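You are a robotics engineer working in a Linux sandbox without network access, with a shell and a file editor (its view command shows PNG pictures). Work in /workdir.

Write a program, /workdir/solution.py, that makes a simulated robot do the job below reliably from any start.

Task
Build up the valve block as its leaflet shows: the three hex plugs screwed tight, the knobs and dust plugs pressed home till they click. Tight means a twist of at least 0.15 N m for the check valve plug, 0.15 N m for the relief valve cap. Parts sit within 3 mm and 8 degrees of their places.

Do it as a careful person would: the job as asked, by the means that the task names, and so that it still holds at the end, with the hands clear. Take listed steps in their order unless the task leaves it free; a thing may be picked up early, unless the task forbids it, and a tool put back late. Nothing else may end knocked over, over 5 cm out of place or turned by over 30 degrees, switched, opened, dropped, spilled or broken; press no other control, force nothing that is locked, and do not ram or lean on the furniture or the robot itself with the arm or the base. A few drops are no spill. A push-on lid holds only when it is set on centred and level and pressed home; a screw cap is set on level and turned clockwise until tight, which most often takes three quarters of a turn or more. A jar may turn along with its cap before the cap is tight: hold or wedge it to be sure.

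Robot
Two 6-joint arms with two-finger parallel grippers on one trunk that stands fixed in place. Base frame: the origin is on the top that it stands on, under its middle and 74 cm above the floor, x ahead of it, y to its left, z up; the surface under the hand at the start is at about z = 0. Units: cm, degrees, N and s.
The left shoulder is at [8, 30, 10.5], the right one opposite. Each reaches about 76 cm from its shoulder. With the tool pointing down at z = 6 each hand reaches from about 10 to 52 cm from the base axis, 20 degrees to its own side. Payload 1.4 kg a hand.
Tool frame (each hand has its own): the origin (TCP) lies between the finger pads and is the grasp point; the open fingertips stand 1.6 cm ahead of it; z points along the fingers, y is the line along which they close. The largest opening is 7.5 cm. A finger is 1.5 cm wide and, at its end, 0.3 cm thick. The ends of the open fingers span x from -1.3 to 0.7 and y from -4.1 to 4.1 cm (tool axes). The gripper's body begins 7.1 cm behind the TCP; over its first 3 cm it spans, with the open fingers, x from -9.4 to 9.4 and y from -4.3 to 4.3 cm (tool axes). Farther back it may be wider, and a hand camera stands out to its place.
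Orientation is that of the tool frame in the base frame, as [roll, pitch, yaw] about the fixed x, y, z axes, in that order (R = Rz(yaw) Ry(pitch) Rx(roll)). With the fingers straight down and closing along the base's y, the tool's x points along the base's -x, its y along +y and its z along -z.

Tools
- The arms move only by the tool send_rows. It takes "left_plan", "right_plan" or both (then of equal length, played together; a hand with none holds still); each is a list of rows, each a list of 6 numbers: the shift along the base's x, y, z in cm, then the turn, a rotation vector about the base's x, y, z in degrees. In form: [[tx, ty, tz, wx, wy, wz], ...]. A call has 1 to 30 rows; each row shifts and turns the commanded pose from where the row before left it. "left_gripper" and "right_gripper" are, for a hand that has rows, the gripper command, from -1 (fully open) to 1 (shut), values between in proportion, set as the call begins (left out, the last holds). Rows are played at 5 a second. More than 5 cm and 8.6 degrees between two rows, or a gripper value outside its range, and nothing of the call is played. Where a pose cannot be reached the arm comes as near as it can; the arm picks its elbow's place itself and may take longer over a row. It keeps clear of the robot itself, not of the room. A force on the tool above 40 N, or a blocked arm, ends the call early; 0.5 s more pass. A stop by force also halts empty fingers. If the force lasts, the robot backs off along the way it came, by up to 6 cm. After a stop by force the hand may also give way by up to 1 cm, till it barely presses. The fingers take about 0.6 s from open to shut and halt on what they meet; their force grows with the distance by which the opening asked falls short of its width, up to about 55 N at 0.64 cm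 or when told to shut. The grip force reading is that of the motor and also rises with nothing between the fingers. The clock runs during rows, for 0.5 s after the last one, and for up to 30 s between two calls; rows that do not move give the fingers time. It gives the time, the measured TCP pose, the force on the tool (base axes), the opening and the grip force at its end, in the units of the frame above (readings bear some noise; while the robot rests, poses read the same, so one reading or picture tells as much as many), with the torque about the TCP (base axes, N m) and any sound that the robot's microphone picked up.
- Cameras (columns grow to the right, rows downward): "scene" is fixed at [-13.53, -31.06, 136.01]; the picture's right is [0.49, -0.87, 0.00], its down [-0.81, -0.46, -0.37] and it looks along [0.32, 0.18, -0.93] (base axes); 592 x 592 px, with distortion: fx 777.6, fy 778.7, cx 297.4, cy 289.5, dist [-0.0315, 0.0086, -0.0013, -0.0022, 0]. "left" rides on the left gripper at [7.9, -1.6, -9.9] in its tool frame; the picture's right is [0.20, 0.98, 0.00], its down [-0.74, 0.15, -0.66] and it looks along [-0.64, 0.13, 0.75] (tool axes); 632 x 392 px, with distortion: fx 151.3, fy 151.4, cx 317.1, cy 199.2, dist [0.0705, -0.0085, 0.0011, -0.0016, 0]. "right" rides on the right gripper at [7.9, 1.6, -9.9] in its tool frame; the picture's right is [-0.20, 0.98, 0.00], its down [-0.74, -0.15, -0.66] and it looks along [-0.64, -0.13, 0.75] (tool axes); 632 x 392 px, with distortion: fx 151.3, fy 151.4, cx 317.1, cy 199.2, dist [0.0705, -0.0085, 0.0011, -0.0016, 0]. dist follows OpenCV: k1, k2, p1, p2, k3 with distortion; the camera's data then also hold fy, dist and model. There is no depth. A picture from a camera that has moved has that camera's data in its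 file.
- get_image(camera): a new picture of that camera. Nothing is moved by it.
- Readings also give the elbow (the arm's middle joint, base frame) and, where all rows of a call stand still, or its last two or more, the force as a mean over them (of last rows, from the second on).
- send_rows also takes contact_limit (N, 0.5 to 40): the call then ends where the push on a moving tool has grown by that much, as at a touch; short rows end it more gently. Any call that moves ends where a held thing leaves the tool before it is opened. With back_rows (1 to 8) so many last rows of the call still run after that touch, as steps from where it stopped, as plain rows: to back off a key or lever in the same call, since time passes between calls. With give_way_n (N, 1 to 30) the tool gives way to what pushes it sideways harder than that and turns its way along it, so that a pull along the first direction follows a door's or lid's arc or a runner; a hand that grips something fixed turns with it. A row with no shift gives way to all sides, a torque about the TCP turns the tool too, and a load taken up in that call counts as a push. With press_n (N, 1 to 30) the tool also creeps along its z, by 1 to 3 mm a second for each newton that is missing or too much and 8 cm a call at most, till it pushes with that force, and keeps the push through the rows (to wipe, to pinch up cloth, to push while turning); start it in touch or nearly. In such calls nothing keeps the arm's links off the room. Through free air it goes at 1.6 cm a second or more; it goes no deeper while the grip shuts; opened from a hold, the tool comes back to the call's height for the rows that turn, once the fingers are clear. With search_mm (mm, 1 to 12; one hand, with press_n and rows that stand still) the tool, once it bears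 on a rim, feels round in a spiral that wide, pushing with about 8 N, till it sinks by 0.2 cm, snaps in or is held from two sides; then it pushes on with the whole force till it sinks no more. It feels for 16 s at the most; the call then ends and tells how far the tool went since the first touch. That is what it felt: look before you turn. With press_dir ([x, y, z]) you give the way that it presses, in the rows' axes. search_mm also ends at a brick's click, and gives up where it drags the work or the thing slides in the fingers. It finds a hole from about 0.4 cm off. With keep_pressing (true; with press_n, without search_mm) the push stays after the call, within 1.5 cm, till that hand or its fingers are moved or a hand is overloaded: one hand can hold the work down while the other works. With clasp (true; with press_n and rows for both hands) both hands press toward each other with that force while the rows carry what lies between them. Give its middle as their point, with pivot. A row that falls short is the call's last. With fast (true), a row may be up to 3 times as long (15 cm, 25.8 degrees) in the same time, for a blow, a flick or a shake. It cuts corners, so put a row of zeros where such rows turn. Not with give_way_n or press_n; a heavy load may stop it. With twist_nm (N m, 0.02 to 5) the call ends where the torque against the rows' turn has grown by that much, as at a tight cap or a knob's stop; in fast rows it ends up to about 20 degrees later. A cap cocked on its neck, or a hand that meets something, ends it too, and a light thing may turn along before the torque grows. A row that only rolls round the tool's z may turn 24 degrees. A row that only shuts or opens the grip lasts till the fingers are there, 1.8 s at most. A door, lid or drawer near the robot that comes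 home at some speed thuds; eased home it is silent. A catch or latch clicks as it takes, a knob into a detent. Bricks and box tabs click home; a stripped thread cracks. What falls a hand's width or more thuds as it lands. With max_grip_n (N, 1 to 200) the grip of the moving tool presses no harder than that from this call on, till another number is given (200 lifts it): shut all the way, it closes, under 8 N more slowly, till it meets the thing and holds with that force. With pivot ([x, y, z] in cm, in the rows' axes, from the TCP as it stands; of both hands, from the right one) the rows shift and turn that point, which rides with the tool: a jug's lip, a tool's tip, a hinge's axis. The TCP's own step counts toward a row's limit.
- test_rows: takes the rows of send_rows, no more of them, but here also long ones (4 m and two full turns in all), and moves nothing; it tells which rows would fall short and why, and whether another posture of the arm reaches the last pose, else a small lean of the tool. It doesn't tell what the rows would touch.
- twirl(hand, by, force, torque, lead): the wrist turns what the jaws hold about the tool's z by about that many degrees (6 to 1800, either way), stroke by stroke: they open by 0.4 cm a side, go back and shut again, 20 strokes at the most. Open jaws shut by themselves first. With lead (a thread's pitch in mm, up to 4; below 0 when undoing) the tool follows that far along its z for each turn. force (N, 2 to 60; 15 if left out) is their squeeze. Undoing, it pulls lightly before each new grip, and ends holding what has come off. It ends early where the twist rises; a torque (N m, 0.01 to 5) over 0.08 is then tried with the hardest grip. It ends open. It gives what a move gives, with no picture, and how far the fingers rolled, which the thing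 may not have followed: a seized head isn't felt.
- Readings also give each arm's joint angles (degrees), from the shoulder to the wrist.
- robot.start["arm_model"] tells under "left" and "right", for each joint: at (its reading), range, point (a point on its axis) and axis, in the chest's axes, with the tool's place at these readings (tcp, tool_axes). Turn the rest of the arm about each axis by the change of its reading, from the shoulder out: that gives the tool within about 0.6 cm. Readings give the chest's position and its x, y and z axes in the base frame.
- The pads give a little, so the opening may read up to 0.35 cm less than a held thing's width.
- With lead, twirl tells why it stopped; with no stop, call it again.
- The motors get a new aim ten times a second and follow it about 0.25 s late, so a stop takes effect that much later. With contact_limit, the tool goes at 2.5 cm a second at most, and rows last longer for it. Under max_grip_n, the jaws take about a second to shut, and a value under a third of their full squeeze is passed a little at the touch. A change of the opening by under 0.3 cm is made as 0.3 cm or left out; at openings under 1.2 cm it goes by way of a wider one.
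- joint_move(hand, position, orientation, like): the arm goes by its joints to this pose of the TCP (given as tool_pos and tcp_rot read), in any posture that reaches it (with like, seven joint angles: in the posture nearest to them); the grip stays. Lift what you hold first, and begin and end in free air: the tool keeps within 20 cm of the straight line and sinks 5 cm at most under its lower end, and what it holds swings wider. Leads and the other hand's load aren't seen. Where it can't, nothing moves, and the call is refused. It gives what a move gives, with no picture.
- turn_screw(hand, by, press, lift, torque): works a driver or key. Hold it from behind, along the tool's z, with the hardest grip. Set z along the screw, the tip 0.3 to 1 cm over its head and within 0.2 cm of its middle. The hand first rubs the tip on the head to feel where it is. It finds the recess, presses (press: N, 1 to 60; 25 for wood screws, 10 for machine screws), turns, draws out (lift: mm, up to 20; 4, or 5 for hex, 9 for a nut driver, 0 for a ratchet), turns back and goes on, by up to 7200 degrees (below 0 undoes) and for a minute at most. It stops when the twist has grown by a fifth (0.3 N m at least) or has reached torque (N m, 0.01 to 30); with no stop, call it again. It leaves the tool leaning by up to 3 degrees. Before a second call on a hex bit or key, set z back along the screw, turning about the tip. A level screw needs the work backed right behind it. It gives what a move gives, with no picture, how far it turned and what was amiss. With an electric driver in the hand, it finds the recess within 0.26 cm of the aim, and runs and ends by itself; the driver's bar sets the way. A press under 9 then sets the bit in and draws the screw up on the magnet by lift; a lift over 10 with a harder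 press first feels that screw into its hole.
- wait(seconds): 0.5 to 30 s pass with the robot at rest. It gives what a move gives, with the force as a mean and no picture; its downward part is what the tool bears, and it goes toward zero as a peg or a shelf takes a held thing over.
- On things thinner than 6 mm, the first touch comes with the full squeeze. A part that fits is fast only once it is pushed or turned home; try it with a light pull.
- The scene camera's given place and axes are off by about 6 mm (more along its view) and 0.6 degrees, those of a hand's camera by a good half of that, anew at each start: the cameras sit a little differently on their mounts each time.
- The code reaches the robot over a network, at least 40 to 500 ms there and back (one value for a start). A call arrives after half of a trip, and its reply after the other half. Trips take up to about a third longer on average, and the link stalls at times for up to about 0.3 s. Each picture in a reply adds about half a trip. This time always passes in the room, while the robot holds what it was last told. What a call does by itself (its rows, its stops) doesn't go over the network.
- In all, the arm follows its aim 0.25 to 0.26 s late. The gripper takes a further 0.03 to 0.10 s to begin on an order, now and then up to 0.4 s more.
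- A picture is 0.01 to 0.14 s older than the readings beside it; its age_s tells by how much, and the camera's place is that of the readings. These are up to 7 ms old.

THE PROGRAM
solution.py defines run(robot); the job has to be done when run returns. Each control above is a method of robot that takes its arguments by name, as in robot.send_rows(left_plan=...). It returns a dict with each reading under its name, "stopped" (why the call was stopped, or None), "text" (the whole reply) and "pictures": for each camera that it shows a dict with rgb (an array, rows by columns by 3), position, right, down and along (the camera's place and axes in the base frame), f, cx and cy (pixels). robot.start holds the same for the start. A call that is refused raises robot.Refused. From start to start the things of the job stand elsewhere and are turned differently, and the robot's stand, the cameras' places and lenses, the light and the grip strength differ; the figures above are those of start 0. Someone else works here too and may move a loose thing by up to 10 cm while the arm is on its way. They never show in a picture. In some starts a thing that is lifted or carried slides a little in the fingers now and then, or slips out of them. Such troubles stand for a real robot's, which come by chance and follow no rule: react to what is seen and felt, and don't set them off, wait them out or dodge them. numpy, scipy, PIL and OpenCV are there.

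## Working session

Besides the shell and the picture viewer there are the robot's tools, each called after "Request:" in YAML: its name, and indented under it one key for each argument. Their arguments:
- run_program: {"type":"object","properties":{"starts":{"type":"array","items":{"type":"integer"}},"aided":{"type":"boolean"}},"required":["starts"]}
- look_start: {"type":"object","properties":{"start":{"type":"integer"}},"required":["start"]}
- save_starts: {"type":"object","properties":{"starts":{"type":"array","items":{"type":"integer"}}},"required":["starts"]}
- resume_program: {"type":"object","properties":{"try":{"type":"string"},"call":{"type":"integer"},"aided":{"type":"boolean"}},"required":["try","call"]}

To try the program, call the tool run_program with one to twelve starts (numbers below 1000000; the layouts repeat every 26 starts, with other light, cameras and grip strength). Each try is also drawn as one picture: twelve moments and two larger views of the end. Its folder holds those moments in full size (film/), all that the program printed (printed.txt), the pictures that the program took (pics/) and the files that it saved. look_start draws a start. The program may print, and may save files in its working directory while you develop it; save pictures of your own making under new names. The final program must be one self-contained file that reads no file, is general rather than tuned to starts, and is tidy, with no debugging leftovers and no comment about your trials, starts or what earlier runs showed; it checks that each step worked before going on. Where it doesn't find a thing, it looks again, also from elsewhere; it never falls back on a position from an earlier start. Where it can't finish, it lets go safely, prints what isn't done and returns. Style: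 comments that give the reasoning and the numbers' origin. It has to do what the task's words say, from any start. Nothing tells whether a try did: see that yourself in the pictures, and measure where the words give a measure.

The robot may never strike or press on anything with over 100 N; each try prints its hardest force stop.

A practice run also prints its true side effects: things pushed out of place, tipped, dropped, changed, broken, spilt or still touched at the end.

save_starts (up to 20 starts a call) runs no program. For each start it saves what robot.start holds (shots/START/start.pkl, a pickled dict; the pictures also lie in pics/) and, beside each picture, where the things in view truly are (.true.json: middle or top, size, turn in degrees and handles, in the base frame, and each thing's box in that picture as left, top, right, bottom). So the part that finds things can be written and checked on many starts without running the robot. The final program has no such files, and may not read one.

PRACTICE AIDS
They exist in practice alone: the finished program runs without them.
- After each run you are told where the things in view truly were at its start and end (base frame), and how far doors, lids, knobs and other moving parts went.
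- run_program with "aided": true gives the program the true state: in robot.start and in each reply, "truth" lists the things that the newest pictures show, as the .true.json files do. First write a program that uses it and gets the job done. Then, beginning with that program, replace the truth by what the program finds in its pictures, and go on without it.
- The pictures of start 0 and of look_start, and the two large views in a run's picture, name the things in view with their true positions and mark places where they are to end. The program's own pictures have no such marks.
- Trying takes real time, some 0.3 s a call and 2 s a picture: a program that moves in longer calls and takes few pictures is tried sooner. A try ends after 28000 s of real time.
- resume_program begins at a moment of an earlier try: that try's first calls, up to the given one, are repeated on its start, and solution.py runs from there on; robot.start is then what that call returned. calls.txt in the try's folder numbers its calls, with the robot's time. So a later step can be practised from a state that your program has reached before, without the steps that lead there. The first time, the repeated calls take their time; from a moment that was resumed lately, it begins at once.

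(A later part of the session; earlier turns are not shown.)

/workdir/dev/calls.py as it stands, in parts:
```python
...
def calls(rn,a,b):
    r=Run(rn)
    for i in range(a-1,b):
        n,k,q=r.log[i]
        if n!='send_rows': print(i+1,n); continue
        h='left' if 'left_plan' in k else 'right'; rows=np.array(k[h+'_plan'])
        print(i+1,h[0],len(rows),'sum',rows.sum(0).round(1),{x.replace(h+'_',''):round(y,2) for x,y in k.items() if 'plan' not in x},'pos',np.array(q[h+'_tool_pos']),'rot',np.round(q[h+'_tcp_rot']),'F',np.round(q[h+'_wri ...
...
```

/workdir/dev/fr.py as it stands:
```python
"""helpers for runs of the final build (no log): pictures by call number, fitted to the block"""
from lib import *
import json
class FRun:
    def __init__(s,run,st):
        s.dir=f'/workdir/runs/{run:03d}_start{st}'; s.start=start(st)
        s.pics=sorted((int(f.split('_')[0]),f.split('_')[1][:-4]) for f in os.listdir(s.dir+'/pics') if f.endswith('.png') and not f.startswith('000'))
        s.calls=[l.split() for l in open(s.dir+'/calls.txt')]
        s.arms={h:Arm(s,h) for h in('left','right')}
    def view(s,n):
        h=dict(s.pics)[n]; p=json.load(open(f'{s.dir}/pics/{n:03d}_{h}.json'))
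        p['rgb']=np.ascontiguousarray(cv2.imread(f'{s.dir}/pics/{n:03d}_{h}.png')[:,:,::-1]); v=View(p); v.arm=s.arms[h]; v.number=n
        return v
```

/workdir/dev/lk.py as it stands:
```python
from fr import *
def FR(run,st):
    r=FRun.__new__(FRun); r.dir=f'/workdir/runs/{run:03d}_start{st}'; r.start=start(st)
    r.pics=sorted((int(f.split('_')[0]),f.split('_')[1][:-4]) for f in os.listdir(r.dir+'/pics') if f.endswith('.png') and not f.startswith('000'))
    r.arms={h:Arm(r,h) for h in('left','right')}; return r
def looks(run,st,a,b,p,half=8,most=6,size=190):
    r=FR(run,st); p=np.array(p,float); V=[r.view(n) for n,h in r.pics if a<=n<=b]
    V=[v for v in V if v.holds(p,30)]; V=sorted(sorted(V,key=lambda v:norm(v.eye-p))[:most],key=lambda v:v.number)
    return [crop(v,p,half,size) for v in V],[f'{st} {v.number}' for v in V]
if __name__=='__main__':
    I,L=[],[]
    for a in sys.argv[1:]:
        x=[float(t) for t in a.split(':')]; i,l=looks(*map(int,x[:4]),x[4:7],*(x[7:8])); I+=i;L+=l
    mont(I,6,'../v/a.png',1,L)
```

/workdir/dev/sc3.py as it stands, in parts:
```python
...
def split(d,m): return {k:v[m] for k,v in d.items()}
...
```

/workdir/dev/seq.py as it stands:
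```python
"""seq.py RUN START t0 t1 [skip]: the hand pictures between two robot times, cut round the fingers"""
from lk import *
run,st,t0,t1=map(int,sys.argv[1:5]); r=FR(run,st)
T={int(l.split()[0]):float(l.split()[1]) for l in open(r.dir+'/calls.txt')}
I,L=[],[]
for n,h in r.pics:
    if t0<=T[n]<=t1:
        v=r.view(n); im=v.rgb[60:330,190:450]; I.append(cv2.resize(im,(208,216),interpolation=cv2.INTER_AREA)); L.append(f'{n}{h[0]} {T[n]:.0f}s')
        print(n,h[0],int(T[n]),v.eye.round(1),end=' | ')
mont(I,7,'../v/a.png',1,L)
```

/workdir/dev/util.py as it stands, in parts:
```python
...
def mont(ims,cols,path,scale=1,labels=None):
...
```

View /workdir/v/a.png

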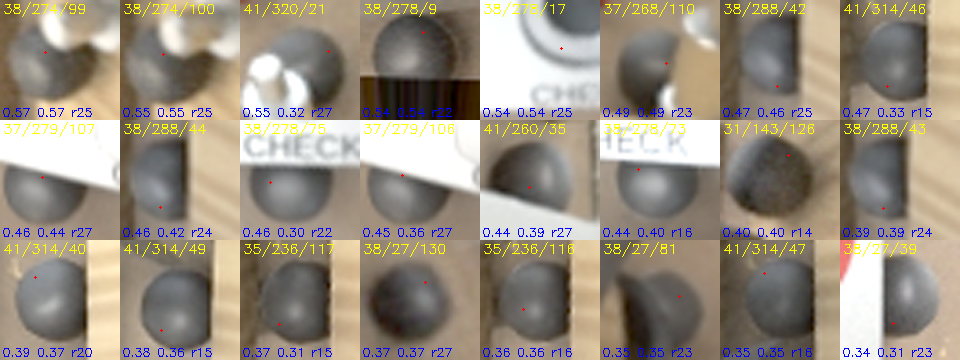

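```bash
cd /workdir; sed -n 1,495p src/70_handle.py
```

```text
# ---------------------------------------------------------------------------------------------
# Taking parts, standing them up and handing them on
# ---------------------------------------------------------------------------------------------

BITE = 0.45  # the fingertips end this far past the point at which they pinch
GIVE = 0.05  # by this much a light touch reads too deep
TILTS = np.array([0, 12, -12, 24, -24, 34, -34, 43])  # beyond these the hand meets the bench
HEADINGS = np.arange(0, 360, 10)

# left: the part's tilt after the hand has done what it can to right it; risk: the share of the
# cost that is due to tight gaps and earlier failures; direct: it can go straight to its seat.
Grip = namedtuple("Grip", "arm point axes joints opening left risk cost axis askew direct")


def tips_beyond(axes, way, width=0.0):
    """How far the fingertips' corners reach that way, from the point at which they pinch."""
    corners = axes @ np.array([[x, 0, BITE + 0.15] for x in (FRONT, FINGER[0, 1])]).T
    return (way @ corners).max(-1) + np.abs(axes[..., 1] @ way) * width / 2


def ring_grips(ring):
    """An O-ring would fold if squeezed across, so it is taken by its cord.

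    On its peg, the hand is rolled to bring one finger under its outside. One that leans on its
    peg is taken in the same way, where it is highest.
    """
    headings = HEADINGS if ring.axis[2] > 0.99 else bearing(ring.axis) + np.array([-20, 0, 20])
    tilts, sides = np.array(list(product((0, 14, -14, 26), (-1, 1)))).T[..., None]
    axes = aimed(headings + 90 * sides, tilts, -25 * sides * ring.perched)
    cord = (ring.kind.radius - 0.5) * sides[..., None] * unit(axes[..., 1] * [1, 1, 0])
    lean = turn(np.degrees(np.cross(UP, ring.axis)))
    return ring.centre + (cord - (TIP - 0.1) * axes[..., 2]) @ lean.T, lean @ axes, ring.kind.width


def square_grips(part, floor):
    """Tool points, axes and the part's width, as [style, heading], with the pads square to it.

    In one style the part sits alike in the hand.
    """
    kind, headings, width = part.kind, HEADINGS, part.kind.width
    if kind in RINGS:
        return ring_grips(part)
    if abs(part.axis[2]) < 0.99 and kind is not KNOB:
        headings = bearing(part.axis) + np.array([0, 180])
    if part.axis[2] < 0.99:
        width = 2 * kind.radius
    axes = aimed(headings, TILTS[:, None])
    heights = np.full(axes.shape[:2], kind.waist)
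    if kind.hem:
        heights = np.where(axes[..., 2] @ part.axis < 0.1, np.minimum(
            kind.hem + tips_beyond(axes, -part.axis), kind.length + 0.1), kind.length / 2)
    pinch = part.at(heights)
    pinch[..., 2] = np.maximum(pinch[..., 2], floor + 0.15 + tips_beyond(axes, -UP))
    return pinch - (TIP - BITE) * axes[..., 2], axes, width


def askew_grips(part, floor, axes, aside):
    """Tool points and openings for any axes, and whether the pads get far enough round the part.

    It may lie that far off to one side; then one finger rakes it to the middle.
    """
    kind, rise = part.kind, np.outer(axes[..., 1] @ part.axis, UP)
    near, far = kind.depth(rise), kind.depth(-rise)
    height = kind.waist if part.axis[2] > 0.99 else kind.length / 2
    pinch = part.at(height) + axes[..., 1] * (
        aside + (far - near) / 2 - (height - kind.length / 2) * rise[:, 2])[:, None]
    openings = near + far + 2 * np.abs(aside) + 0.7
    lift = np.maximum(floor + 0.15 + tips_beyond(axes, -UP, openings + 0.3) - pinch[:, 2], 0)
    sound = (lift < 0.45) & (openings <= WIDE) & (openings * np.abs(axes[:, 2, 1]) < 1.8)
    return pinch + np.outer(lift, UP) - (TIP - BITE) * axes[..., 2], openings, sound


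def gripped(part, point, axes):
    """A part in the tool frame, once the pads have pushed it to the middle and square to them."""
    held, kind = part.seen_from(point, axes), part.kind
    if kind is KNOB:
        held.centre[1] -= held.at(kind.waist)[1]
    elif kind not in RINGS:
        held.centre[1], held.axis = 0, -UP if kind is BALL else unit(held.axis * [1, 0, 1])
    return held


def awkward(joints):
    """A cost that prefers the wrist near the middle of its range, and the elbow well bent.

    A stretched arm is hard to bring to a height: each degree of play moves it by nearly 1 cm.
    """
    return (np.abs(joints[..., 5]) / 100 + np.abs(joints[..., 4] - 90) / 60
            + np.maximum(60 - joints[..., 2], 0) / 10)


class Handler(Bench):
    """Finds a part and ends up holding it upright in a hand that can bring it to its seat."""

    def __init__(self, robot):
        super().__init__(robot)
        self.finder = Finder(self.room)
        self.failures = []  # the grips that did not work
        self.unfound = 0  # how many of its kind were missing when a part was last taken

    # -- planning

    def usable(self, arm, points, axes, opening, skip=(), rise=2.5, margin=3.0):
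        """Joint angles at tool poses and straight above them, and the least gap on the way."""
        gaps, joints = np.full(len(points), -9.0), np.zeros((len(points), 2, 6))
        good = (axes[:, 2, 2] < -0.5) & (norm((points - arm.base)[:, :2]) < 62)
        if good.any():
            low, reached = arm.solve(points[good], axes[good], margin=margin)
            joints[good, 0] = low
            good[good] = reached
        if good.any():
            high, reached = arm.solve(points[good] + rise * UP, axes[good], joints[good, 0], margin)
            joints[good, 1] = high
            good[good] = reached
        if good.any():
            way = np.concatenate([joints[good], joints[good].mean(1, keepdims=True)], 1)
            opening = np.broadcast_to(opening, good.shape)[good, None]
            gaps[good] = self.room.clearance(arm, way, opening, skip=skip).min(1)
        return joints, gaps

    @staticmethod
    def first_reachable(arm, joints, order, sink=0.6):
        """The first of these pairs of postures that the robot lets the arm take."""
        return next((i for i in order[:25] if arm.can_reach(joints[i, ::-1], sink=sink)), None)

    def put_poses(self, arm, held, seat, margin=3.0):
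        """Tool axes and postures that hold a part over its seat, spun about it, best first."""
        tool = np.array([0.0, 1.0, 0.0])
        tool = unit(tool - (tool @ held.axis) * held.axis)
        axes = turn(np.outer(HEADINGS, UP)) @ np.array([np.cross(tool, held.axis), tool, held.axis])
        points = seat.point(seat.aim) - axes @ held.at(0)
        # The gaps are judged with the fingertips just clear of the block.
        lowest = (points[:, None] + fingertips(held.kind.width) @ transposed(axes))[..., 2].min()
        lift = max(TOP + 0.2 - lowest, 0)
        joints, gaps = self.usable(arm, points + lift * UP, axes, held.kind.width + 0.6, (),
                                   max(seat.rim, 0) + 2.0 - seat.aim - lift, margin)
        cost = awkward(joints[:, 0]) + norm(joints[:, 1] - arm.joints) / 400
        cost -= np.minimum(gaps, 0.5)
        order = [i for i in cost.argsort() if gaps[i] > 0]
        return axes[order], joints[order]

    def plan_grip(self, part, seat, like=None):
        """The best way to take a part: straight to its seat, or else on to a free place.

        With like, the hand is there already and keeps near that grip.
        """
        ways = [(0.0, partial(self.plain_grips, 1.3)), (0.7, partial(self.plain_grips, 0.7))]
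        if part.kind not in RINGS and not (part.perched and part.centre[2] > 2):
            ways.append((2.0, self.cornered_grips))
        options = []
        for cost, way in ways:
            grips = [grip._replace(cost=grip.cost + cost)
                     for arm in ([like.arm] if like else self.able)
                     for grip in way(arm, part, seat, like)]
            grips.sort(key=lambda grip: grip.cost)
            options += grips[:12] + grips[12:200:8]  # the best ones may all be out of reach alike
            if grips and grips[0].risk < 1.2:
                break
        options.sort(key=lambda grip: grip.cost)
        for slack, grip in product((0.6, 0.25), options):
            if grip.arm.can_reach(grip.joints[::-1], slack, slack):
                part.axis = grip.axis
                return grip
        raise Trouble(f"there is no way to take the {part.kind.name}")

    def destined(self, grip, part, seat, fits, style=0):
        """A grip with the note whether it leads straight to the seat; fits caches that by style."""
        if style not in fits:
            held = gripped(part, grip.point, grip.axes)
            fits[style] = len(self.put_poses(grip.arm, held, seat, 4.5)[1]) > 1
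        # A spool that is put down may topple, and is hard to get upright again.
        detour = 0 if fits[style] else 30 if part.kind is SPOOL else 4
        return grip._replace(direct=fits[style], cost=grip.cost + detour)

    def plain_grips(self, room, arm, part, seat, like):
        """Yields clear grips with the pads square to the part, and open by that much beyond it."""
        kind, upright = part.kind, part.axis[2] > 0.99 or part.kind in RINGS
        ready = (upright or kind is SPOOL) and not part.lodged
        for axis in [part.axis] + [-part.axis] * (kind.reversible and not upright):
            part.axis = axis
            points, axes, width = square_grips(part, max(part.foot, self.room.level(part.centre)))
            styles = np.indices(points.shape[:2])[0]
            fits = {} if ready else dict.fromkeys(styles[:, 0], False)
            keep = norm(turn_of(axes @ like.axes.T)) < 11 if like else styles >= 0
            openings = np.full(keep.sum(), width + room)
            for i, grip in self.rate(arm, part, points[keep], axes[keep], openings)[0].items():
                yield self.destined(grip, part, seat, fits, styles[keep][i])

    def cornered_grips(self, arm, part, seat, like):
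        """Yields unlike grips for a part in a tight spot, only to get it out of there.

        The gaps are too narrow for a grid to hit, so the best of random grips are varied on.
        """
        random, found = self.room.random, []
        axes = aimed(*random.uniform([0, -38, -30], [360, 46, 30], (1500, 3)).T)
        if like:
            axes = turn(random.normal(0, 2, (200, 3))) @ like.axes
        aside = random.uniform(-2.5, 2.5, len(axes)) * random.integers(2, size=len(axes))
        floor = max(part.foot, self.room.level(part.centre))
        for spread in (1.5, 1) if like else (7, 5, 3, 2, 2):
            points, openings, sound = askew_grips(part, floor, axes, aside)
            axes, aside = axes[sound], aside[sound]
            grips, gaps = self.rate(arm, part, points[sound], axes, openings[sound], True)
            costs = 100 - gaps
            for i, grip in grips.items():
                costs[i] = grip.cost + abs(aside[i]) / 2
                found.append(grip._replace(cost=costs[i]))
            if gaps.max(initial=-9) < -3:
                break
            best = costs.argsort()[:40].repeat(8)
            noise = random.normal(0, spread, (len(best), 4))
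            axes, aside = turn(noise[:, :3]) @ axes[best], aside[best] + noise[:, 3] / 15
        fits = {} if part.kind is BALL else {0: False}
        while found:
            best = min(found, key=lambda grip: grip.cost)
            yield self.destined(best, part, seat, fits)
            found = [grip for grip in found if np.abs(grip.joints - best.joints).max() > 5]

    def rate(self, arm, part, points, axes, openings, askew=False):
        """The grips that keep clear of everything else, by their numbers, and all their gaps."""
        joints, gaps = self.usable(arm, points, axes, openings, [part])
        least = 0.01 if part.kind in RINGS else 0.1
        for share in (0.67, 0.33) * askew:  # nothing else may lie between the fingers
            if (clear := gaps > least).any():
                gaps[clear] = np.minimum(gaps[clear], self.room.clearance(
                    arm, joints[clear, 0], share * openings[clear], skip=[part]))
        clear = np.flatnonzero(gaps > least)
        if not len(clear):
            return {}, gaps
        points, axes, joints, openings = points[clear], axes[clear], joints[clear], openings[clear]
        # Where the bench itself is the nearest thing, the gap to the others is what counts.
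        higher = self.usable(arm, points + 0.6 * UP, axes, openings, [part])[1]
        risks = (2 * np.maximum(0.6 - gaps[clear], 0) + 1.5 * (1 - higher.clip(0, 1))
                 + np.maximum(1.5 - arm.own_gap(joints[:, 0]), 0))
        for failed in self.failures:
            risks += 2.0 * ((norm(points - failed.point) < 1.5)
                            & (norm(turn_of(axes @ failed.axes.T)) < 25))
        eyes = points + 2.5 * UP + axes @ arm.nominal_eye
        blind = self.room.behind_block(eyes, part.centre, 0.6) & (part.foot < TOP - 1)
        left = tilt_of(apply(aimed(0, np.arange(-39, 46, 3)), (part.axis @ axes)[:, None])).min(1)
        costs = (risks + tilt_of(-axes[..., 2]) / 15 + awkward(joints[:, 0]) + 1.5 * blind
                 + norm(part.centre - arm.base) / 30 + (part.axis[2] < 0.99) * left / 4)
        return {i: Grip(arm, *row, part.axis, askew, False) for i, *row
                in zip(clear, points, axes, joints, openings, left, risks, costs)}, gaps

    def free_places(self, giver, seat):
        """Places on the bench with room all round, best for the hand nearest to the seat."""
        x, y = np.meshgrid(np.arange(15, 45, 2.0), np.arange(-42, 43, 2.0) + self.block.origin[1])
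        places = np.c_[x.ravel(), y.ravel(), np.zeros(x.size)]
        room = np.min([box_distance(places + UP, *box) - 2 * (box[2][2] > 5)
                       for box in self.room.boxes()]
                      + [rod_distance(places + UP, *rod) for rod in self.room.rods()], axis=0)
        taker = min(self.able, key=lambda arm: norm(arm.base - seat.point(0)))
        cost = -np.minimum(room, 6) + norm(places - giver.pose()[0]) / 20
        for arm in (giver, taker):
            cost += np.maximum(np.abs(norm(places - arm.base) - 29) - 6, 0) * 0.6
        return places[[i for i in cost.argsort() if room[i] > 2.5]]

    # -- doing

    def view_of(self, part, arm):
        """A picture from where the hand is. For a part on the block, that sets the arm right."""
        return self.align(arm, part.centre) if part.centre[2] > TOP - 1 else self.snap(arm)

    def touch(self, grip):
        """Feels for the bench or the tray near a grip. Gives how much higher the hand really is.

        Away from the block the arm's height is off by up to 1 cm. The fingers go down on either
        side of the part if there is room, or else on a free spot near it.
        """
        arm, opening, options = grip.arm, min(grip.opening + 0.8, WIDE), []
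        shifts = np.vstack([np.zeros(3)] + [radius * circle(12) for radius in (3.5, 5, 7, 10)])
        lean = np.degrees(np.cross(grip.axes[:, 2], -UP))
        for share in (0, 0.5):
            axes = turn(share * lean) @ grip.axes
            tips = fingertips(opening) @ axes.T
            points = grip.point + TIP * (grip.axes - axes)[:, 2] + shifts
            levels = self.room.level(points[:, None, None] + tips[:, None] + 0.8 * circle(6))
            floors = levels.max((1, 2))
            points[:, 2] = floors + 0.7 - tips[:, 2].min()
            joints, gaps = self.usable(arm, points, np.tile(axes, (len(points), 1, 1)), opening)
            good = (gaps > 0.5) & (levels.min((1, 2)) == floors) & np.isin(floors, (0, TRAY_TOP))
            cost = norm(shifts) + 6 * share + 3 * np.maximum(2 - arm.own_gap(joints[:, 0]), 0)
            cost += self.room.random.uniform(0, 5 * (len(self.failures) > 1), len(cost))
            options += [(cost[i], share or norm(shifts[i]), floors[i], joints[i])
                        for i in np.flatnonzero(good)]
        options.sort(key=lambda option: option[0])
        i = self.first_reachable(arm, np.array([option[3] for option in options]),
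                                 range(len(options)), 2.0)
        if i is None:
            return 0.0
        _, detour, floor, joints = options[i]
        if detour:
            self.travel(arm, joints[1], opening, rest=1)
        arm.slide(*arm.pose(joints[0]), speed=6.0, opening=opening, free=False)
        felt = arm.feel(0.45, 2.0, firm=True)
        point, axes = felt or arm.pose()
        error = floor - GIVE - (point + fingertips(arm.width) @ axes.T)[:, 2].min()
        if not felt or abs(error) > 1.3:
            raise Trouble("the fingers did not find the bench")
        arm.correct(error * UP)
        if detour:
            arm.rise(3.0)
            self.travel(arm, grip.joints[1], grip.opening, rest=1)
        return error

    def take(self, grip, part, view):
        """From above the part that a view has shown: down, shut, and up again with it."""
        arm, kind, planned = grip.arm, part.kind, part.centre
        ring, self.unfound = kind in RINGS, self.finder.missing(kind)
        if part.lodged:  # a touch may send it down
            self.finder.forget(part)
        if part.centre[2] < TOP - 1:
            ray = part.centre - view.eye  # seen from higher up, a part lies farther off
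            higher = self.touch(grip) * (view.arm is arm)
            part.centre = part.centre - higher * ray * [1, 1, 0] / ray[2]
        arm.slide(grip.point + part.centre - planned + 1.4 * UP, grip.axes, speed=6.0, rest=3,
                  opening=grip.opening)
        view = self.view_of(part, arm)
        found = self.finder.locate([view], part, 0.8)
        if found.seen:
            part.centre = found.centre
        elif found.views and kind is not SPOOL:
            raise Trouble(f"the {kind.name} is no longer there")
        point = grip.point + part.centre - planned
        if arm.line(point + 2.3 * UP, grip.axes) is None:
            raise Trouble(f"the {kind.name} could not be lifted from there")
        stop = point + 0.5 * ring * UP  # the last bit presses on the O-ring's peg
        if arm.slide(stop, grip.axes, speed=4.0, rest=3):
            arm.settle(stop, grip.axes, 0.08, height=0.13)
        if norm(arm.miss(stop, grip.axes, TIP * UP)[0]) > 0.45:
            raise Trouble(f"something keeps the fingers from the {kind.name}")
        if ring:
            arm.slide(point, grip.axes, speed=2.0, rest=3, free=False)
        arm.shut(kind.squeeze)
        held = gripped(part, *arm.pose())
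        # The pads give by about 0.1 cm; a hexagon may be held by its corners.
        least, most = kind.width - 0.4, kind.width + (0.3 if kind in SCREWED else 0.02)
        if ring:
            least, most = 0.25, 0.85
        elif part.axis[2] < 0.99 or grip.askew or part.lodged:
            least, most = 0.6 * kind.width, min(grip.opening - 0.2, 2 * kind.radius + kind.length)
        if not least < arm.width < most:
            width = arm.width
            arm.let_go(grip.opening)
            self.finder.blanks.append(part.centre)
            raise Trouble(f"the fingers shut to {width} cm, which is no {kind.name}")
        arm.load, arm.held_width = held, arm.width
        arm.slide(point + 2.3 * UP, grip.axes, speed=5.0, rest=3, free=False)
        self.finder.forget(part)
        if part.perched and ring:
            self.room.pegs.append((self.finder.peg_at(part) + 2.4 * UP, UP, 1.3, 0.9))
        if part.perched and kind is SPOOL:
            self.finder.emptied.append(part.centre)
        if kind not in (BALL, SPOOL):  # these mirror the fingers, and show where they are not
            if self.room.behind_block(arm.camera(arm.joints)[0], part.centre + 2.3 * UP, 1.0):
                arm.rise(4.0)
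            found = self.finder.in_hand(arm, self.snap(arm))
            arm.load = found if found.seen else held
        arm.correct(-arm.local)

    def release(self, arm, opening=None, rise=2.5):
        """Lets go and gets clear. Fingers that have jammed against a seat's wall close a little."""
        arm.let_go(max(opening or arm.width + 0.7, 1.25))  # under 1.2 cm they would overshoot
        low = arm.pose()[0][2]
        arm.rise(rise)
        if arm.pose()[0][2] < low + 0.3 * rise and arm.force[2] < -arm.FRICTION:
            arm.hold(4, arm.width - 0.4)
            arm.rise(rise)
        arm.correct(-arm.local)

    def rest_poses(self, arm, seat, tilt):
        """Tool poses that put the held part down at that tilt, with their costs.

        From 22 degrees a part rights itself, but a slim spool only from 6. A knob that is not
        upright would roll back, so it is rested in a port of the block, which holds it at any tilt.
        """
        held, kind = arm.load, arm.load.kind
        axes = aimed(0, np.arange(-46, 50, 3.0))
        if kind in RINGS:
            side = unit(np.cross(held.axis, [1, 0, 0]))
            axes = np.array([[np.cross(side, held.axis), side, held.axis]])
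        miss = np.abs(tilt_of(axes @ held.axis) - tilt)
        if tilt == 0:
            keep = miss < (6 if kind is SPOOL else 22)
        else:
            keep = miss < (miss.min() + 40 if kind is KNOB else 5)
        axes = (turn(np.outer(HEADINGS[::2], UP))[:, None] @ axes[keep]).reshape(-1, 3, 3)
        miss = np.tile(miss[keep], len(HEADINGS[::2]))
        middles, depths = axes @ held.centre, kind.depth(axes @ held.axis)
        if kind is KNOB and tilt:  # the middle of a ball of 1.4 cm, over a hole of 1.03 cm
            places = np.array([place for place in self.block.point(list(PORTS.values()))
                               if all(norm(part.centre - place) > 3 for part in self.room.parts)])
            middles, depths = axes @ held.at(kind.waist), 0.95
        else:
            places = self.free_places(arm, seat)[:48:4]
        tips = -(fingertips(arm.width + 0.7) @ transposed(axes))[..., 2].min(1)
        heights = np.maximum(depths - middles[:, 2], tips) + 0.03
        points = places[:, None] - middles * [1, 1, 0] + np.outer(heights, UP)
        cost = np.maximum(miss, 2) / 3 + np.arange(len(places))[:, None] / 4
        return points.reshape(-1, 3), np.tile(axes, (len(places), 1, 1)), cost.ravel()

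    def plan_rest(self, arm, seat):
        """Where to put the held part: upright, or else so that the next grip gets it further."""
        held, kind = arm.load, arm.load.kind
        for tilt in (0, 1) if kind is KNOB else kind.rests:
            points, axes, cost = self.rest_poses(arm, seat, tilt)
            if not len(points):
                continue
            joints, gaps = self.usable(arm, points + 0.1 * UP, axes, arm.width + 1.2)
            cost += awkward(joints[:, 0]) - np.minimum(arm.own_gap(joints[:, 0]), 3)
            cost += self.room.random.uniform(0, 2 if tilt else 0, len(cost))
            options = []
            for i in [i for i in cost.argsort() if gaps[i] > 0][:12]:
                part = held.posed(points[i], axes[i])
                if tilt == 0:
                    part = Part(kind, np.r_[part.centre[:2], kind.length / 2])
                try:
                    left = self.plan_grip(part, seat).left if tilt else 0
                except Trouble:
                    left = 180
                if arm.can_reach(joints[i, ::-1]):
                    options.append((left, points[i], axes[i], joints[i, 1], part))
                    if left < max(18, tilt_of(part.axis) - 72):
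                        break
            if options:
                return min(options, key=lambda option: option[0])[1:]
        raise Trouble(f"there is no place for the {kind.name}")

    def set_down(self, arm, seat):
        """Puts the held part on a free place, as upright as the hand can tilt it."""
        point, axes, above, part = self.plan_rest(arm, seat)
        part.perched = part.centre[2] > TOP
        self.travel(arm, above)
        if part.perched:
            self.align(arm, part.centre)
        arm.slide(point + 0.6 * UP, axes, speed=5.0, rest=3)
        if part.perched:
            arm.settle(point + 0.6 * UP, axes, 0.12)
        arm.feel(0.35, 2.0)
        arm.follow([arm.joints], free=False)  # takes the weight off it
        part.gain = part.match = 2.0
        self.finder.finds.append({part.kind: part})
        self.release(arm, arm.width + 1.2)
        self.finder.share_out()
        return part

    def take_stock(self, views=()):
        """Looks all over the bench for the furniture and for the loose parts."""
        views = [*views, *self.survey(views=views)]
        find_furniture(self.room, views)
        self.finder.finds = [find for find in self.finder.finds if not (
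            best_of(find).perched and best_of(find).kind in (SPOOL, *RINGS))]
        self.finder.share_out()
        self.finder.look_in_trays(views, True)
        self.finder.discover(views)

    def search(self, kind, near=None):
        """Looks round a place, then all over the bench, till a missing part of that kind shows."""
        finder, missing = self.finder, self.finder.missing(kind, kind.sure)
        on_block = near is not None and self.room.level(near) == TOP
        if not finder.missing(kind) or on_block and self.search_block(kind):
            return
        for radius in () if near is None else (13, 26):
            for view in self.survey(near, radius):
                finder.look_in_trays([view], False)
                finder.discover([view])
                if finder.missing(kind, kind.sure) < missing:
                    return
        self.take_stock()
        if finder.missing(kind, kind.sure) >= missing and not on_block:
            self.search_block(kind)

    def search_block(self, kind):
        """Looks at each half of the block's top from two sides; tells if that kind is on it."""
        views = []
        for y in (-6, -6, 6, 6):
            views.append(self.look_at(Part(kind, self.block.point([0, y, 1])), views))
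        return self.finder.look_on_block([self.fitted_view(view) for view in views], kind)

    def confirm(self, part, arm):
        """A fresh view of a part, if possible from where the hand is, and the part as it shows."""
        view = self.view_of(part, arm)
        if not self.finder.shows(view, part):
            view = self.look_at(part)
        return view, self.finder.recheck(part, [view]) if self.finder.shows(view, part) else part

    def examine(self, part, views=()):
        """Looks at a part from several sides to tell how it lies, or where it has gone."""
        views = list(views)
        while len(views) < (4 if part.kind is KNOB else 3):
            views.append(self.look_at(part, views))
        if self.finder.recheck(part, views) is None:
            self.finder.discover(views)
```

```bash
cd /workdir/dev; export OMP_NUM_THREADS=1; sed -i 's/if t0<=T\[n\]<=t1/if t0<=T.get(n,1e9)<=t1/; s/^        print(n,h\[0\].*$//' seq.py; python seq.py 42 325 1554 1870
```

```text
(no output)
```

View /workdir/v/a.png

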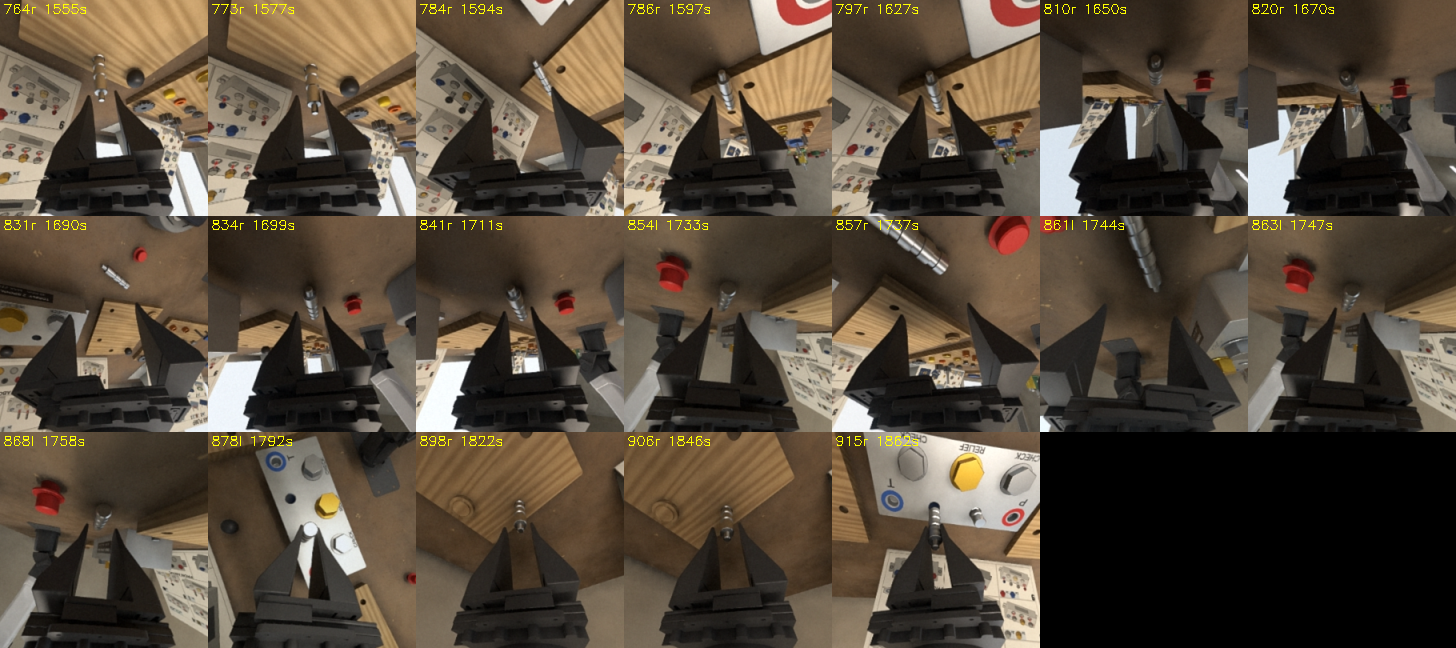

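```bash
cd /workdir/dev; export OMP_NUM_THREADS=1; python - <<'E'
for st in (327,330):
    L=[l.split() for l in open(f'/workdir/runs/042_start{st}/calls.txt')]
    print(st,[ (l[0],int(float(l[1]))) for l in L if l[3]=='get_image' and 1350<float(l[1])<2300])
E
python seq.py 42 327 1480 1900
```

```text
327 [('706', 1578), ('714', 1591), ('719', 1600), ('722', 1606), ('729', 1618), ('732', 1627), ('739', 1638), ('743', 1646), ('746', 1651), ('752', 1660), ('755', 1669), ('757', 1675), ('760', 1686), ('763', 1697), ('771', 1711), ('779', 1730), ('786', 1742), ('794', 1758), ('807', 1785), ('809', 1791), ('811', 1796), ('813', 1801), ('823', 1817), ('832', 1835), ('834', 1842), ('837', 1851), ('840', 1862), ('842', 1868), ('844', 1871), ('846', 1874), ('848', 1879), ('850', 1884), ('852', 1891), ('855', 1901), ('859', 1916), ('861', 1924), ('863', 1931), ('865', 1934), ('871', 1947), ('903', 2009), ('905', 2015), ('908', 2026), ('911', 2041), ('914', 2073), ('917', 2089), ('919', 2095), ('921', 2102), ('923', 2111), ('925', 2116), ('927', 2120), ('929', 2126), ('931', 2129), ('934', 2139), ('936', 2143), ('938', 2150), ('940', 2154), ('942', 2159), ('944', 2164), ('947', 2177), ('949', 2180), ('951', 2183), ('953', 2188), ('955', 2192), ('957', 2197), ('959', 2201), ('961', 2206), ('963', 2210), ('965', 2215), ('968', 2224), ('970', 2228), ('972', 2234), ('974', 2239), ('977', 2251), ('979', 2255), ('981', 2259), ('983', 2263), ('985', 2266), ('987', 2269), ('989', 2273), ('991', 2284), ('993', 2290), ('995', 2297)]
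330 [('555', 1350), ('565', 1371), ('651', 1629), ('661', 1647), ('665', 1656), ('668', 1665), ('677', 1681), ('679', 1686), ('691', 1708), ('695', 1717), ('698', 1722), ('705', 1735), ('707', 1741), ('715', 1757), ('723', 1775), ('737', 1806), ('745', 1822), ('754', 1843), ('815', 1973), ('817', 1980), ('825', 1994), ('840', 2027), ('850', 2044), ('862', 2071), ('871', 2084), ('881', 2105), ('883', 2111), ('885', 2117), ('888', 2124), ('890', 2129), ('892', 2135), ('896', 2145), ('902', 2153), ('907', 2165), ('909', 2169), ('911', 2177), ('913', 2182), ('915', 2186), ('917', 2190), ('919', 2198), ('921', 2202), ('923', 2206), ('925', 2210), ('928', 2220), ('930', 2224), ('932', 2229), ('934', 2235), ('936', 2241), ('938', 2246), ('940', 2251), ('944', 2269), ('951', 2279)]
```

View /workdir/v/a.png

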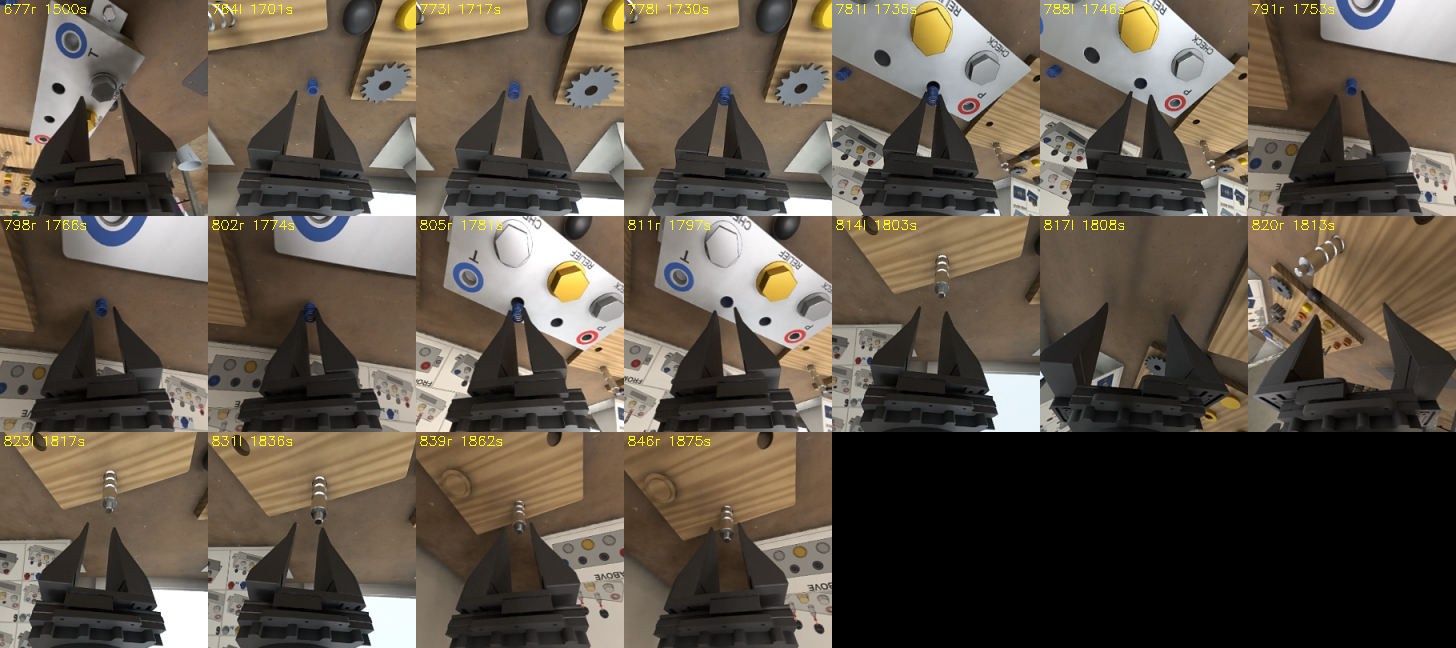

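```bash
cd /workdir/dev; export OMP_NUM_THREADS=1; cat > seq.py <<'E'
"""seq.py RUN START n0 n1: the hand pictures between two picture numbers, cut round the fingers"""
from lk import *
run,st,t0,t1=map(int,sys.argv[1:5]); r=FR(run,st)
G=[(int(l.split()[0]),float(l.split()[1])) for l in open(r.dir+'/calls.txt') if 'get_image' in l]
P=[p for p in r.pics if p[1]!='scene']; print(len(G),len(P))
I,L=[],[]
for (n,h),(c,t) in zip(P,G):
    if t0<=n<=t1:
        v=r.view(n); im=v.rgb[60:330,190:450]; I.append(cv2.resize(im,(182,189),interpolation=cv2.INTER_AREA)); L.append(f'{n}{h[0]} c{c} {t:.0f}s')
mont(I[:40],8,'../v/a.png',1,L[:40])
E
python seq.py 42 327 831 990
```

```text
434 434
```

View /workdir/v/a.png

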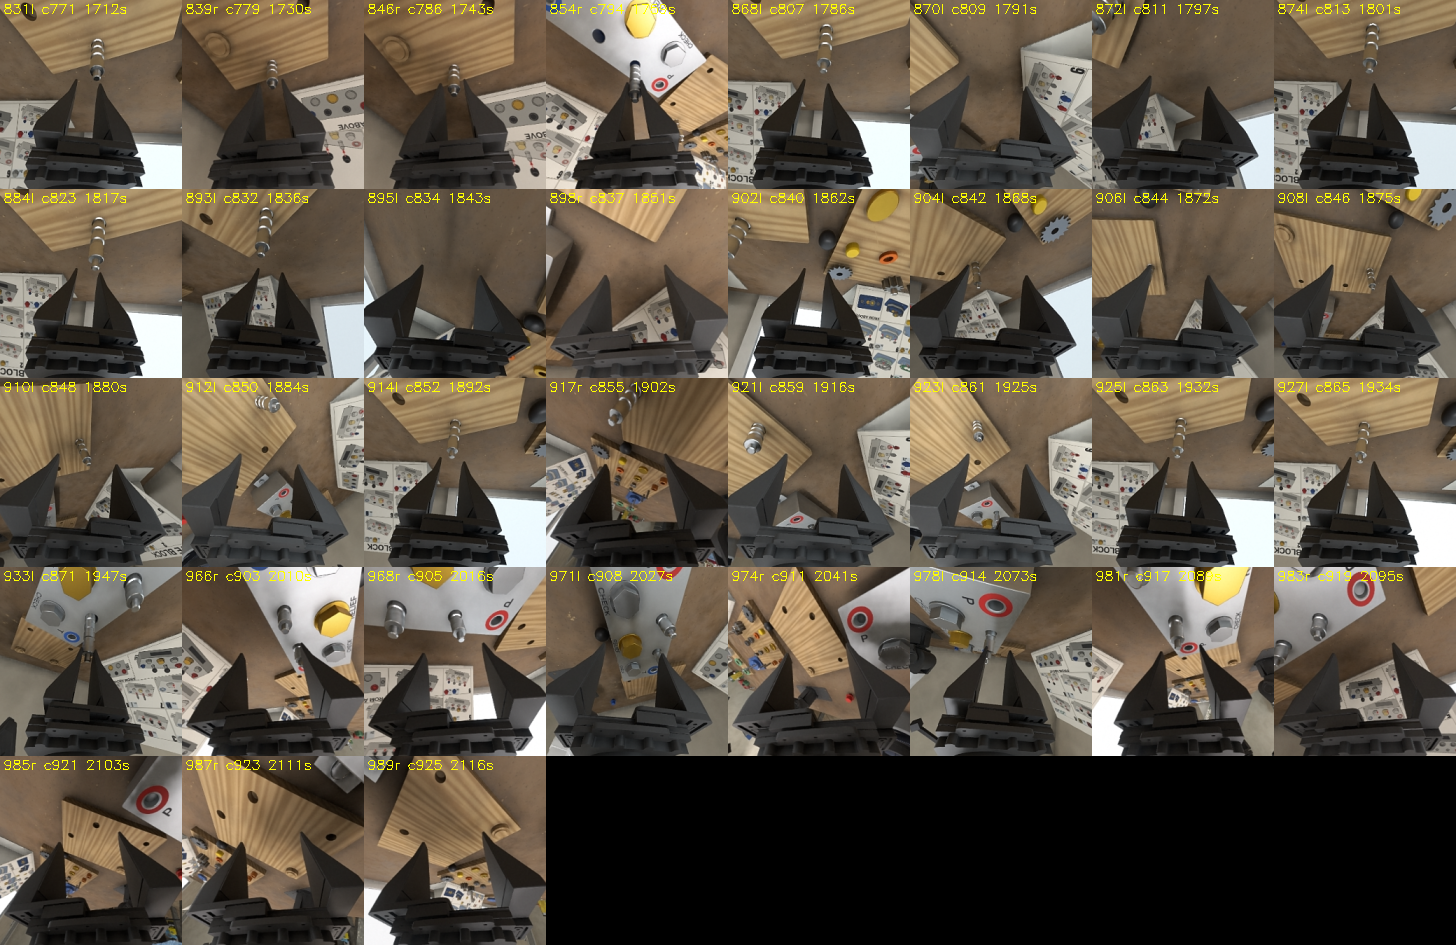

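```bash
cd /workdir; sed -n 1,150p src/55_find.py; sed -n 177,265p src/55_find.py
```

```text
# ---------------------------------------------------------------------------------------------
# Finding the trays, the leaflet and the loose parts
# ---------------------------------------------------------------------------------------------

GREYS = ("steel", "black", "rubber")
SPOOL_HOLE = np.array([8.7, 0.0, 0.0])  # in a tray's frame
PEGS = [np.array([x, y, 0.0]) for x in (-8.7, 2.9) for y in (6.2, -6.2)]


def alike(first, second):
    """Whether two colours can be taken for each other."""
    return first == second or {first, second} <= set(GREYS)


def best_of(find):
    return max(find.values(), key=lambda part: part.gain)


def bench_tint(views, block):
    """The bare bench's hue in one camera's views, taken before and behind the block."""
    spots = block.point(list(product((-15, -13, -11, 10, 12, 14), range(-14, 15, 2), [-TOP])))
    samples = []
    for view in views:
        pixels = view.pixel(spots[view.holds(spots)])
        samples.append(lookup(log_colours(view.rgb), pixels[lookup(view.hidden, pixels) == 0]))
    return np.median(np.vstack(samples), axis=0)[:2]


class Plan:
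    """A colour map of all views, laid on a level plane and seen from above."""

    STEP = 0.4

    def __init__(self, room, views, colour, height):
        self.corner = np.array([4.0, room.block.origin[1] - 50])
        x, y = np.meshgrid(np.arange(0, 58, self.STEP), np.arange(0, 120, self.STEP))
        points = np.stack([x + self.corner[0], y + self.corner[1], np.full(x.shape, height)], -1)
        total, self.weight = np.zeros(x.shape), np.zeros(x.shape)
        for view in views:
            way = points - view.eye
            pixels = view.pixel(points)
            seen = (view.holds(points) & (lookup(view.hidden, pixels) == 0)
                    & ~room.behind_block(view.eye, points, 0.3))
            weight = seen * (way[..., 2] * 400 / norm(way) ** 3) ** 2
            total += weight * lookup(colour_map(view, colour), pixels)
            self.weight += weight
        self.values = total / (self.weight + 1e-9)

    def best_fit(self, points, signs, low, high, headings):
        """The place and heading at which the map is high at some points and low at the others."""
        signed = np.where(self.weight > 0.003, self.values - 0.5, 0).astype(np.float32)
        first, last = ((np.array(end) - self.corner) / self.STEP for end in (low, high))
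        best = (-np.inf,)
        for heading in headings:
            cells = np.round((points @ turn([0, 0, heading]).T)[:, :2] / self.STEP).astype(int)
            half = np.abs(cells).max(0)
            kernel = np.zeros(2 * half[::-1] + 1, np.float32)
            np.add.at(kernel, tuple((cells + half).T[::-1]), signs)
            score = cv2.filter2D(signed, -1, kernel, borderType=cv2.BORDER_CONSTANT)
            score = score[int(first[1]):int(last[1]), int(first[0]):int(last[0])]
            cell = np.array(np.unravel_index(score.argmax(), score.shape)[::-1]) + first.astype(int)
            best = max(best, (score.max(), *(cell * self.STEP + self.corner), heading))
        return best[1:]


def tray_outline(half):
    outline = Outline()
    for side in (0, 1):
        normal, along = np.eye(3)[side], np.eye(3)[1 - side]
        run = np.linspace(-1, 1, 30)[:, None] * (half[1 - side] - 0.6) * along + TRAY_TOP * UP
        for sign in (-1, 1):
            outline.add(run + sign * half[side] * normal, along, sign * normal, "wood")
    return outline


def fit_tray(views, half, place):
    """A tray as a box, its edges fitted to all views from a rough place (x, y, heading)."""
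    outline, place = tray_outline(half), np.array(place, float)

    def posed(trial):
        return outline.posed(np.r_[trial[:2], 0], turn([0, 0, trial[2]]))

    for reach in (6, 3, 2):
        now, edges = posed(place), []
        for view in views:
            found, normal, contrast = now.search(view, reach)
            use = (view.holds(now.points) & (lookup(view.hidden, found) == 0) & (contrast > 0.06)
                   & (norm(now.points - view.eye) < 36))
            if use.any():
                edges.append((view, use, found[use], normal[use]))

        def misfit(trial):
            points = posed(trial).points
            return np.concatenate([(trial - place) * 0.3] + [
                ((view.pixel(points[use]) - found) * normal).sum(1)
                for view, use, found, normal in edges])

        place = least_squares(misfit, place, loss="cauchy", f_scale=reach / 3).x
    return np.r_[place[:2], 0], turn([0, 0, place[2]]), half


def find_furniture(room, views):
    """Puts the three trays and the two leaflets into the room."""
    y = room.block.origin[1]
    wood, trays = Plan(room, views, "wood", TRAY_TOP), []
    for half, low, high in ((TRAY_HALF, 15, 36), (TRAY_HALF, -40, -15), (KIT_HALF, 46, 62)):
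        outline = tray_outline(half)
        gaps = np.array([-2.0, -1.2, -0.4, 0.4, 1.2, 2.0])
        points = outline.points + gaps[:, None, None] * outline.outward
        place = wood.best_fit(points.reshape(-1, 3), np.repeat(-np.sign(gaps), len(outline.points)),
                              (18, y + low), (44, y + high), np.arange(-24, 25, 2))
        trays.append(fit_tray(views, half, place))
    room.trays, (middle, axes, half) = trays[:2], trays[2]
    # The other kit's parts are low along its near side, with tall shafts farther off.
    room.kit = [trays[2], (middle, axes, np.r_[half[:2] - 0.7, 4.0]),
                (middle + axes @ [0, 7, 0], axes, np.array([half[0], 6.0, 10.5]))]
    gaps = np.array([-2.0, -1.2, -0.4, 0.4, 1.2, 2.0])
    foot = np.array([[gap, side, 0] for gap in gaps for side in np.linspace(-20.5, 20.5, 60)])
    place = Plan(room, views, "pale", 0.0).best_fit(foot, np.sign(foot[:, 0]), (38, y - 14),
                                                    (58, y + 14), np.arange(-16, 17, 1))
    room.leaflets = [room.board(*place, 22.0), room.board(middle[0] + 15, middle[1] + 22, 0, 26.0)]
    room.surveyed = True


class Finder:
    """Keeps the room's list of loose parts true to the pictures.

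    A find is a spot where something lies, with the best reading of it for each kind it may be.
    """

    def __init__(self, room):
        self.room = room
        self.finds = []
        self.loose = {kind: kind.count for kind in KINDS}
        self.blanks = []  # spots at which the fingers have got nothing
        self.emptied = []  # spots from which a spool has been taken

    def blanks_at(self, part):
        return sum(norm(part.centre - spot) < 1.5 for spot in self.blanks)

    def share_out(self):
        """Gives the kinds that are still loose to the finds that they fit best."""
        slots = [kind for kind, count in self.loose.items() for _ in range(count)]
        worth = np.array([[find[kind].gain * find[kind].match if kind in find else 0
                           for kind in slots] for find in self.finds], float)
        worth = worth.reshape(len(self.finds), len(slots))
        for row, find in zip(worth, self.finds):
            row *= 0.5 ** self.blanks_at(best_of(find))
        self.room.parts = [self.finds[i][slots[j]] for i, j
                           in zip(*linear_sum_assignment(worth, maximize=True)) if worth[i, j] > 0]
            patches.append(patch)
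        return patches

    def identify(self, views, spot, level, kinds, skip=None, bare=False):
        """For each of these kinds that may lie at a spot, the pose that fits the views best.

        With bare, and always for steel, the block's holes and what shows in them are left out.
        """
        half = max(np.hypot(kind.length / 2, kind.radius) for kind in kinds) + 0.6
        patches = self.patches(views, np.r_[spot[:2], level + 1.1], level, kinds[0].colour, half,
                               skip=skip)
        for patch, (hole, radius) in product(patches, HOLES):
            if patch.on_block and (bare or kinds[0].colour == "steel"):
                behind = patch.view.ground(patch.pixels, TOP)
                patch.known *= norm(behind - self.room.block.point(hole)) > radius + 0.1
        find, shifts = {}, square(1.0, 0.1)
        # Parts mostly stand upright, so in far views any other pose has to fit clearly better.
        handicap = 0.96 if sum(patch.range < 21 for patch in patches) > 2 else 0.93

        def ranked(kind, axes, patches):
            parts = [Part(kind, np.r_[spot[:2], level + kind.depth(axis)], axis) for axis in axes]
            parts = [best_place(patches, part, shifts, True) for part in parts]
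            return sorted(parts, key=lambda part: -part.gain * (part.axis[2] > 0.99 or handicap))

        for kind in kinds if patches else ():
            likely = [part.axis for part in ranked(kind, kind.resting_axes(), patches[:2])[:6]]
            pose, *rivals = ranked(kind, likely + [UP] * (0 in kind.rests), patches)
            if abs(pose.axis[2]) < 0.99:
                pose = ranked(kind, turn(np.outer(range(-15, 16, 5), UP)) @ pose.axis, patches)[0]
            part = best_place(patches, pose, square(0.3, 0.1))
            part.doubtful = any(rival.gain > 0.87 * pose.gain for rival in rivals
                                if abs(rival.axis[2] - part.axis[2]) > 0.1)
            if self.room.bears(part):
                find[kind] = part
        best = max([part.gain for part in find.values()], default=0)
        return {kind: part for kind, part in find.items()
                if part.gain > 0.6 * best and part.match > max(kind.least, 0.2)}

    def locate(self, views, part, reach=1.0, most=3):
        """A part whose height and axis are known, at the level shift that fits the views best."""
        half = np.hypot(part.kind.length / 2, part.kind.radius) + 0.3
        patches = self.patches(views, part.centre, self.room.level(part.centre), part.kind.colour,
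                               half, most, part)
        if not patches:
            return Part(part.kind, part.centre, part.axis)
        return best_place(patches, part, square(reach, reach / 15))

    def peg_at(self, part):
        """The place of the peg that an O-ring touches, if it is that near to one."""
        pegs = [middle + axes @ peg for (middle, axes, _), peg in product(self.room.trays, PEGS)]
        peg = min(pegs, key=lambda peg: norm(part.centre - peg))
        return peg if part.kind in RINGS and norm((part.centre - peg)[:2]) < 2.5 else None

    def on_perch(self, views, part):
        """A part as it shows in its hole, or at its peg.

        An O-ring that has slipped half off leans by 26 degrees, with its outer side on the tray.
        """
        kind, peg = part.kind, self.peg_at(part)
        if peg is None:
            found = self.locate(views, part)
        elif patches := self.patches(views, peg + 2.8 * UP, TRAY_TOP, kind.colour, 3.3, skip=part):
            found = best_place(patches, Part(kind, peg + 2.88 * UP), square(1.0, 0.07))
            least = 1.1 * found.gain
            for way in circle(16):
                ring = Part(kind, peg + 1.2 * way + 2.7 * UP, way + 2 * UP)
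                if ring.axis @ patches[0].ray < -0.25:  # edge-on, any dark line would fit it
                    ring = best_place(patches, ring, square(0.7, 0.1))
                    if ring.gain > max(least, found.gain):
                        found = ring
        else:
            found = Part(kind, part.centre, part.axis)
        found.perched = True
        return found

    def shows(self, view, part):
        """Whether nothing keeps a view from showing a part that lies there."""
        return bool(self.patches([view], part.centre, self.room.level(part.centre),
                                 part.kind.colour, 0.0, skip=part))

    def missing(self, kind, match=0.0):
        """How many loose parts of a kind have not been found, with a match above that."""
        return self.loose[kind] - sum(part.kind is kind and part.match > match
                                      for part in self.room.parts)

    def forget(self, part):
        self.finds = [find for find in self.finds if part not in find.values()]
        self.share_out()
```

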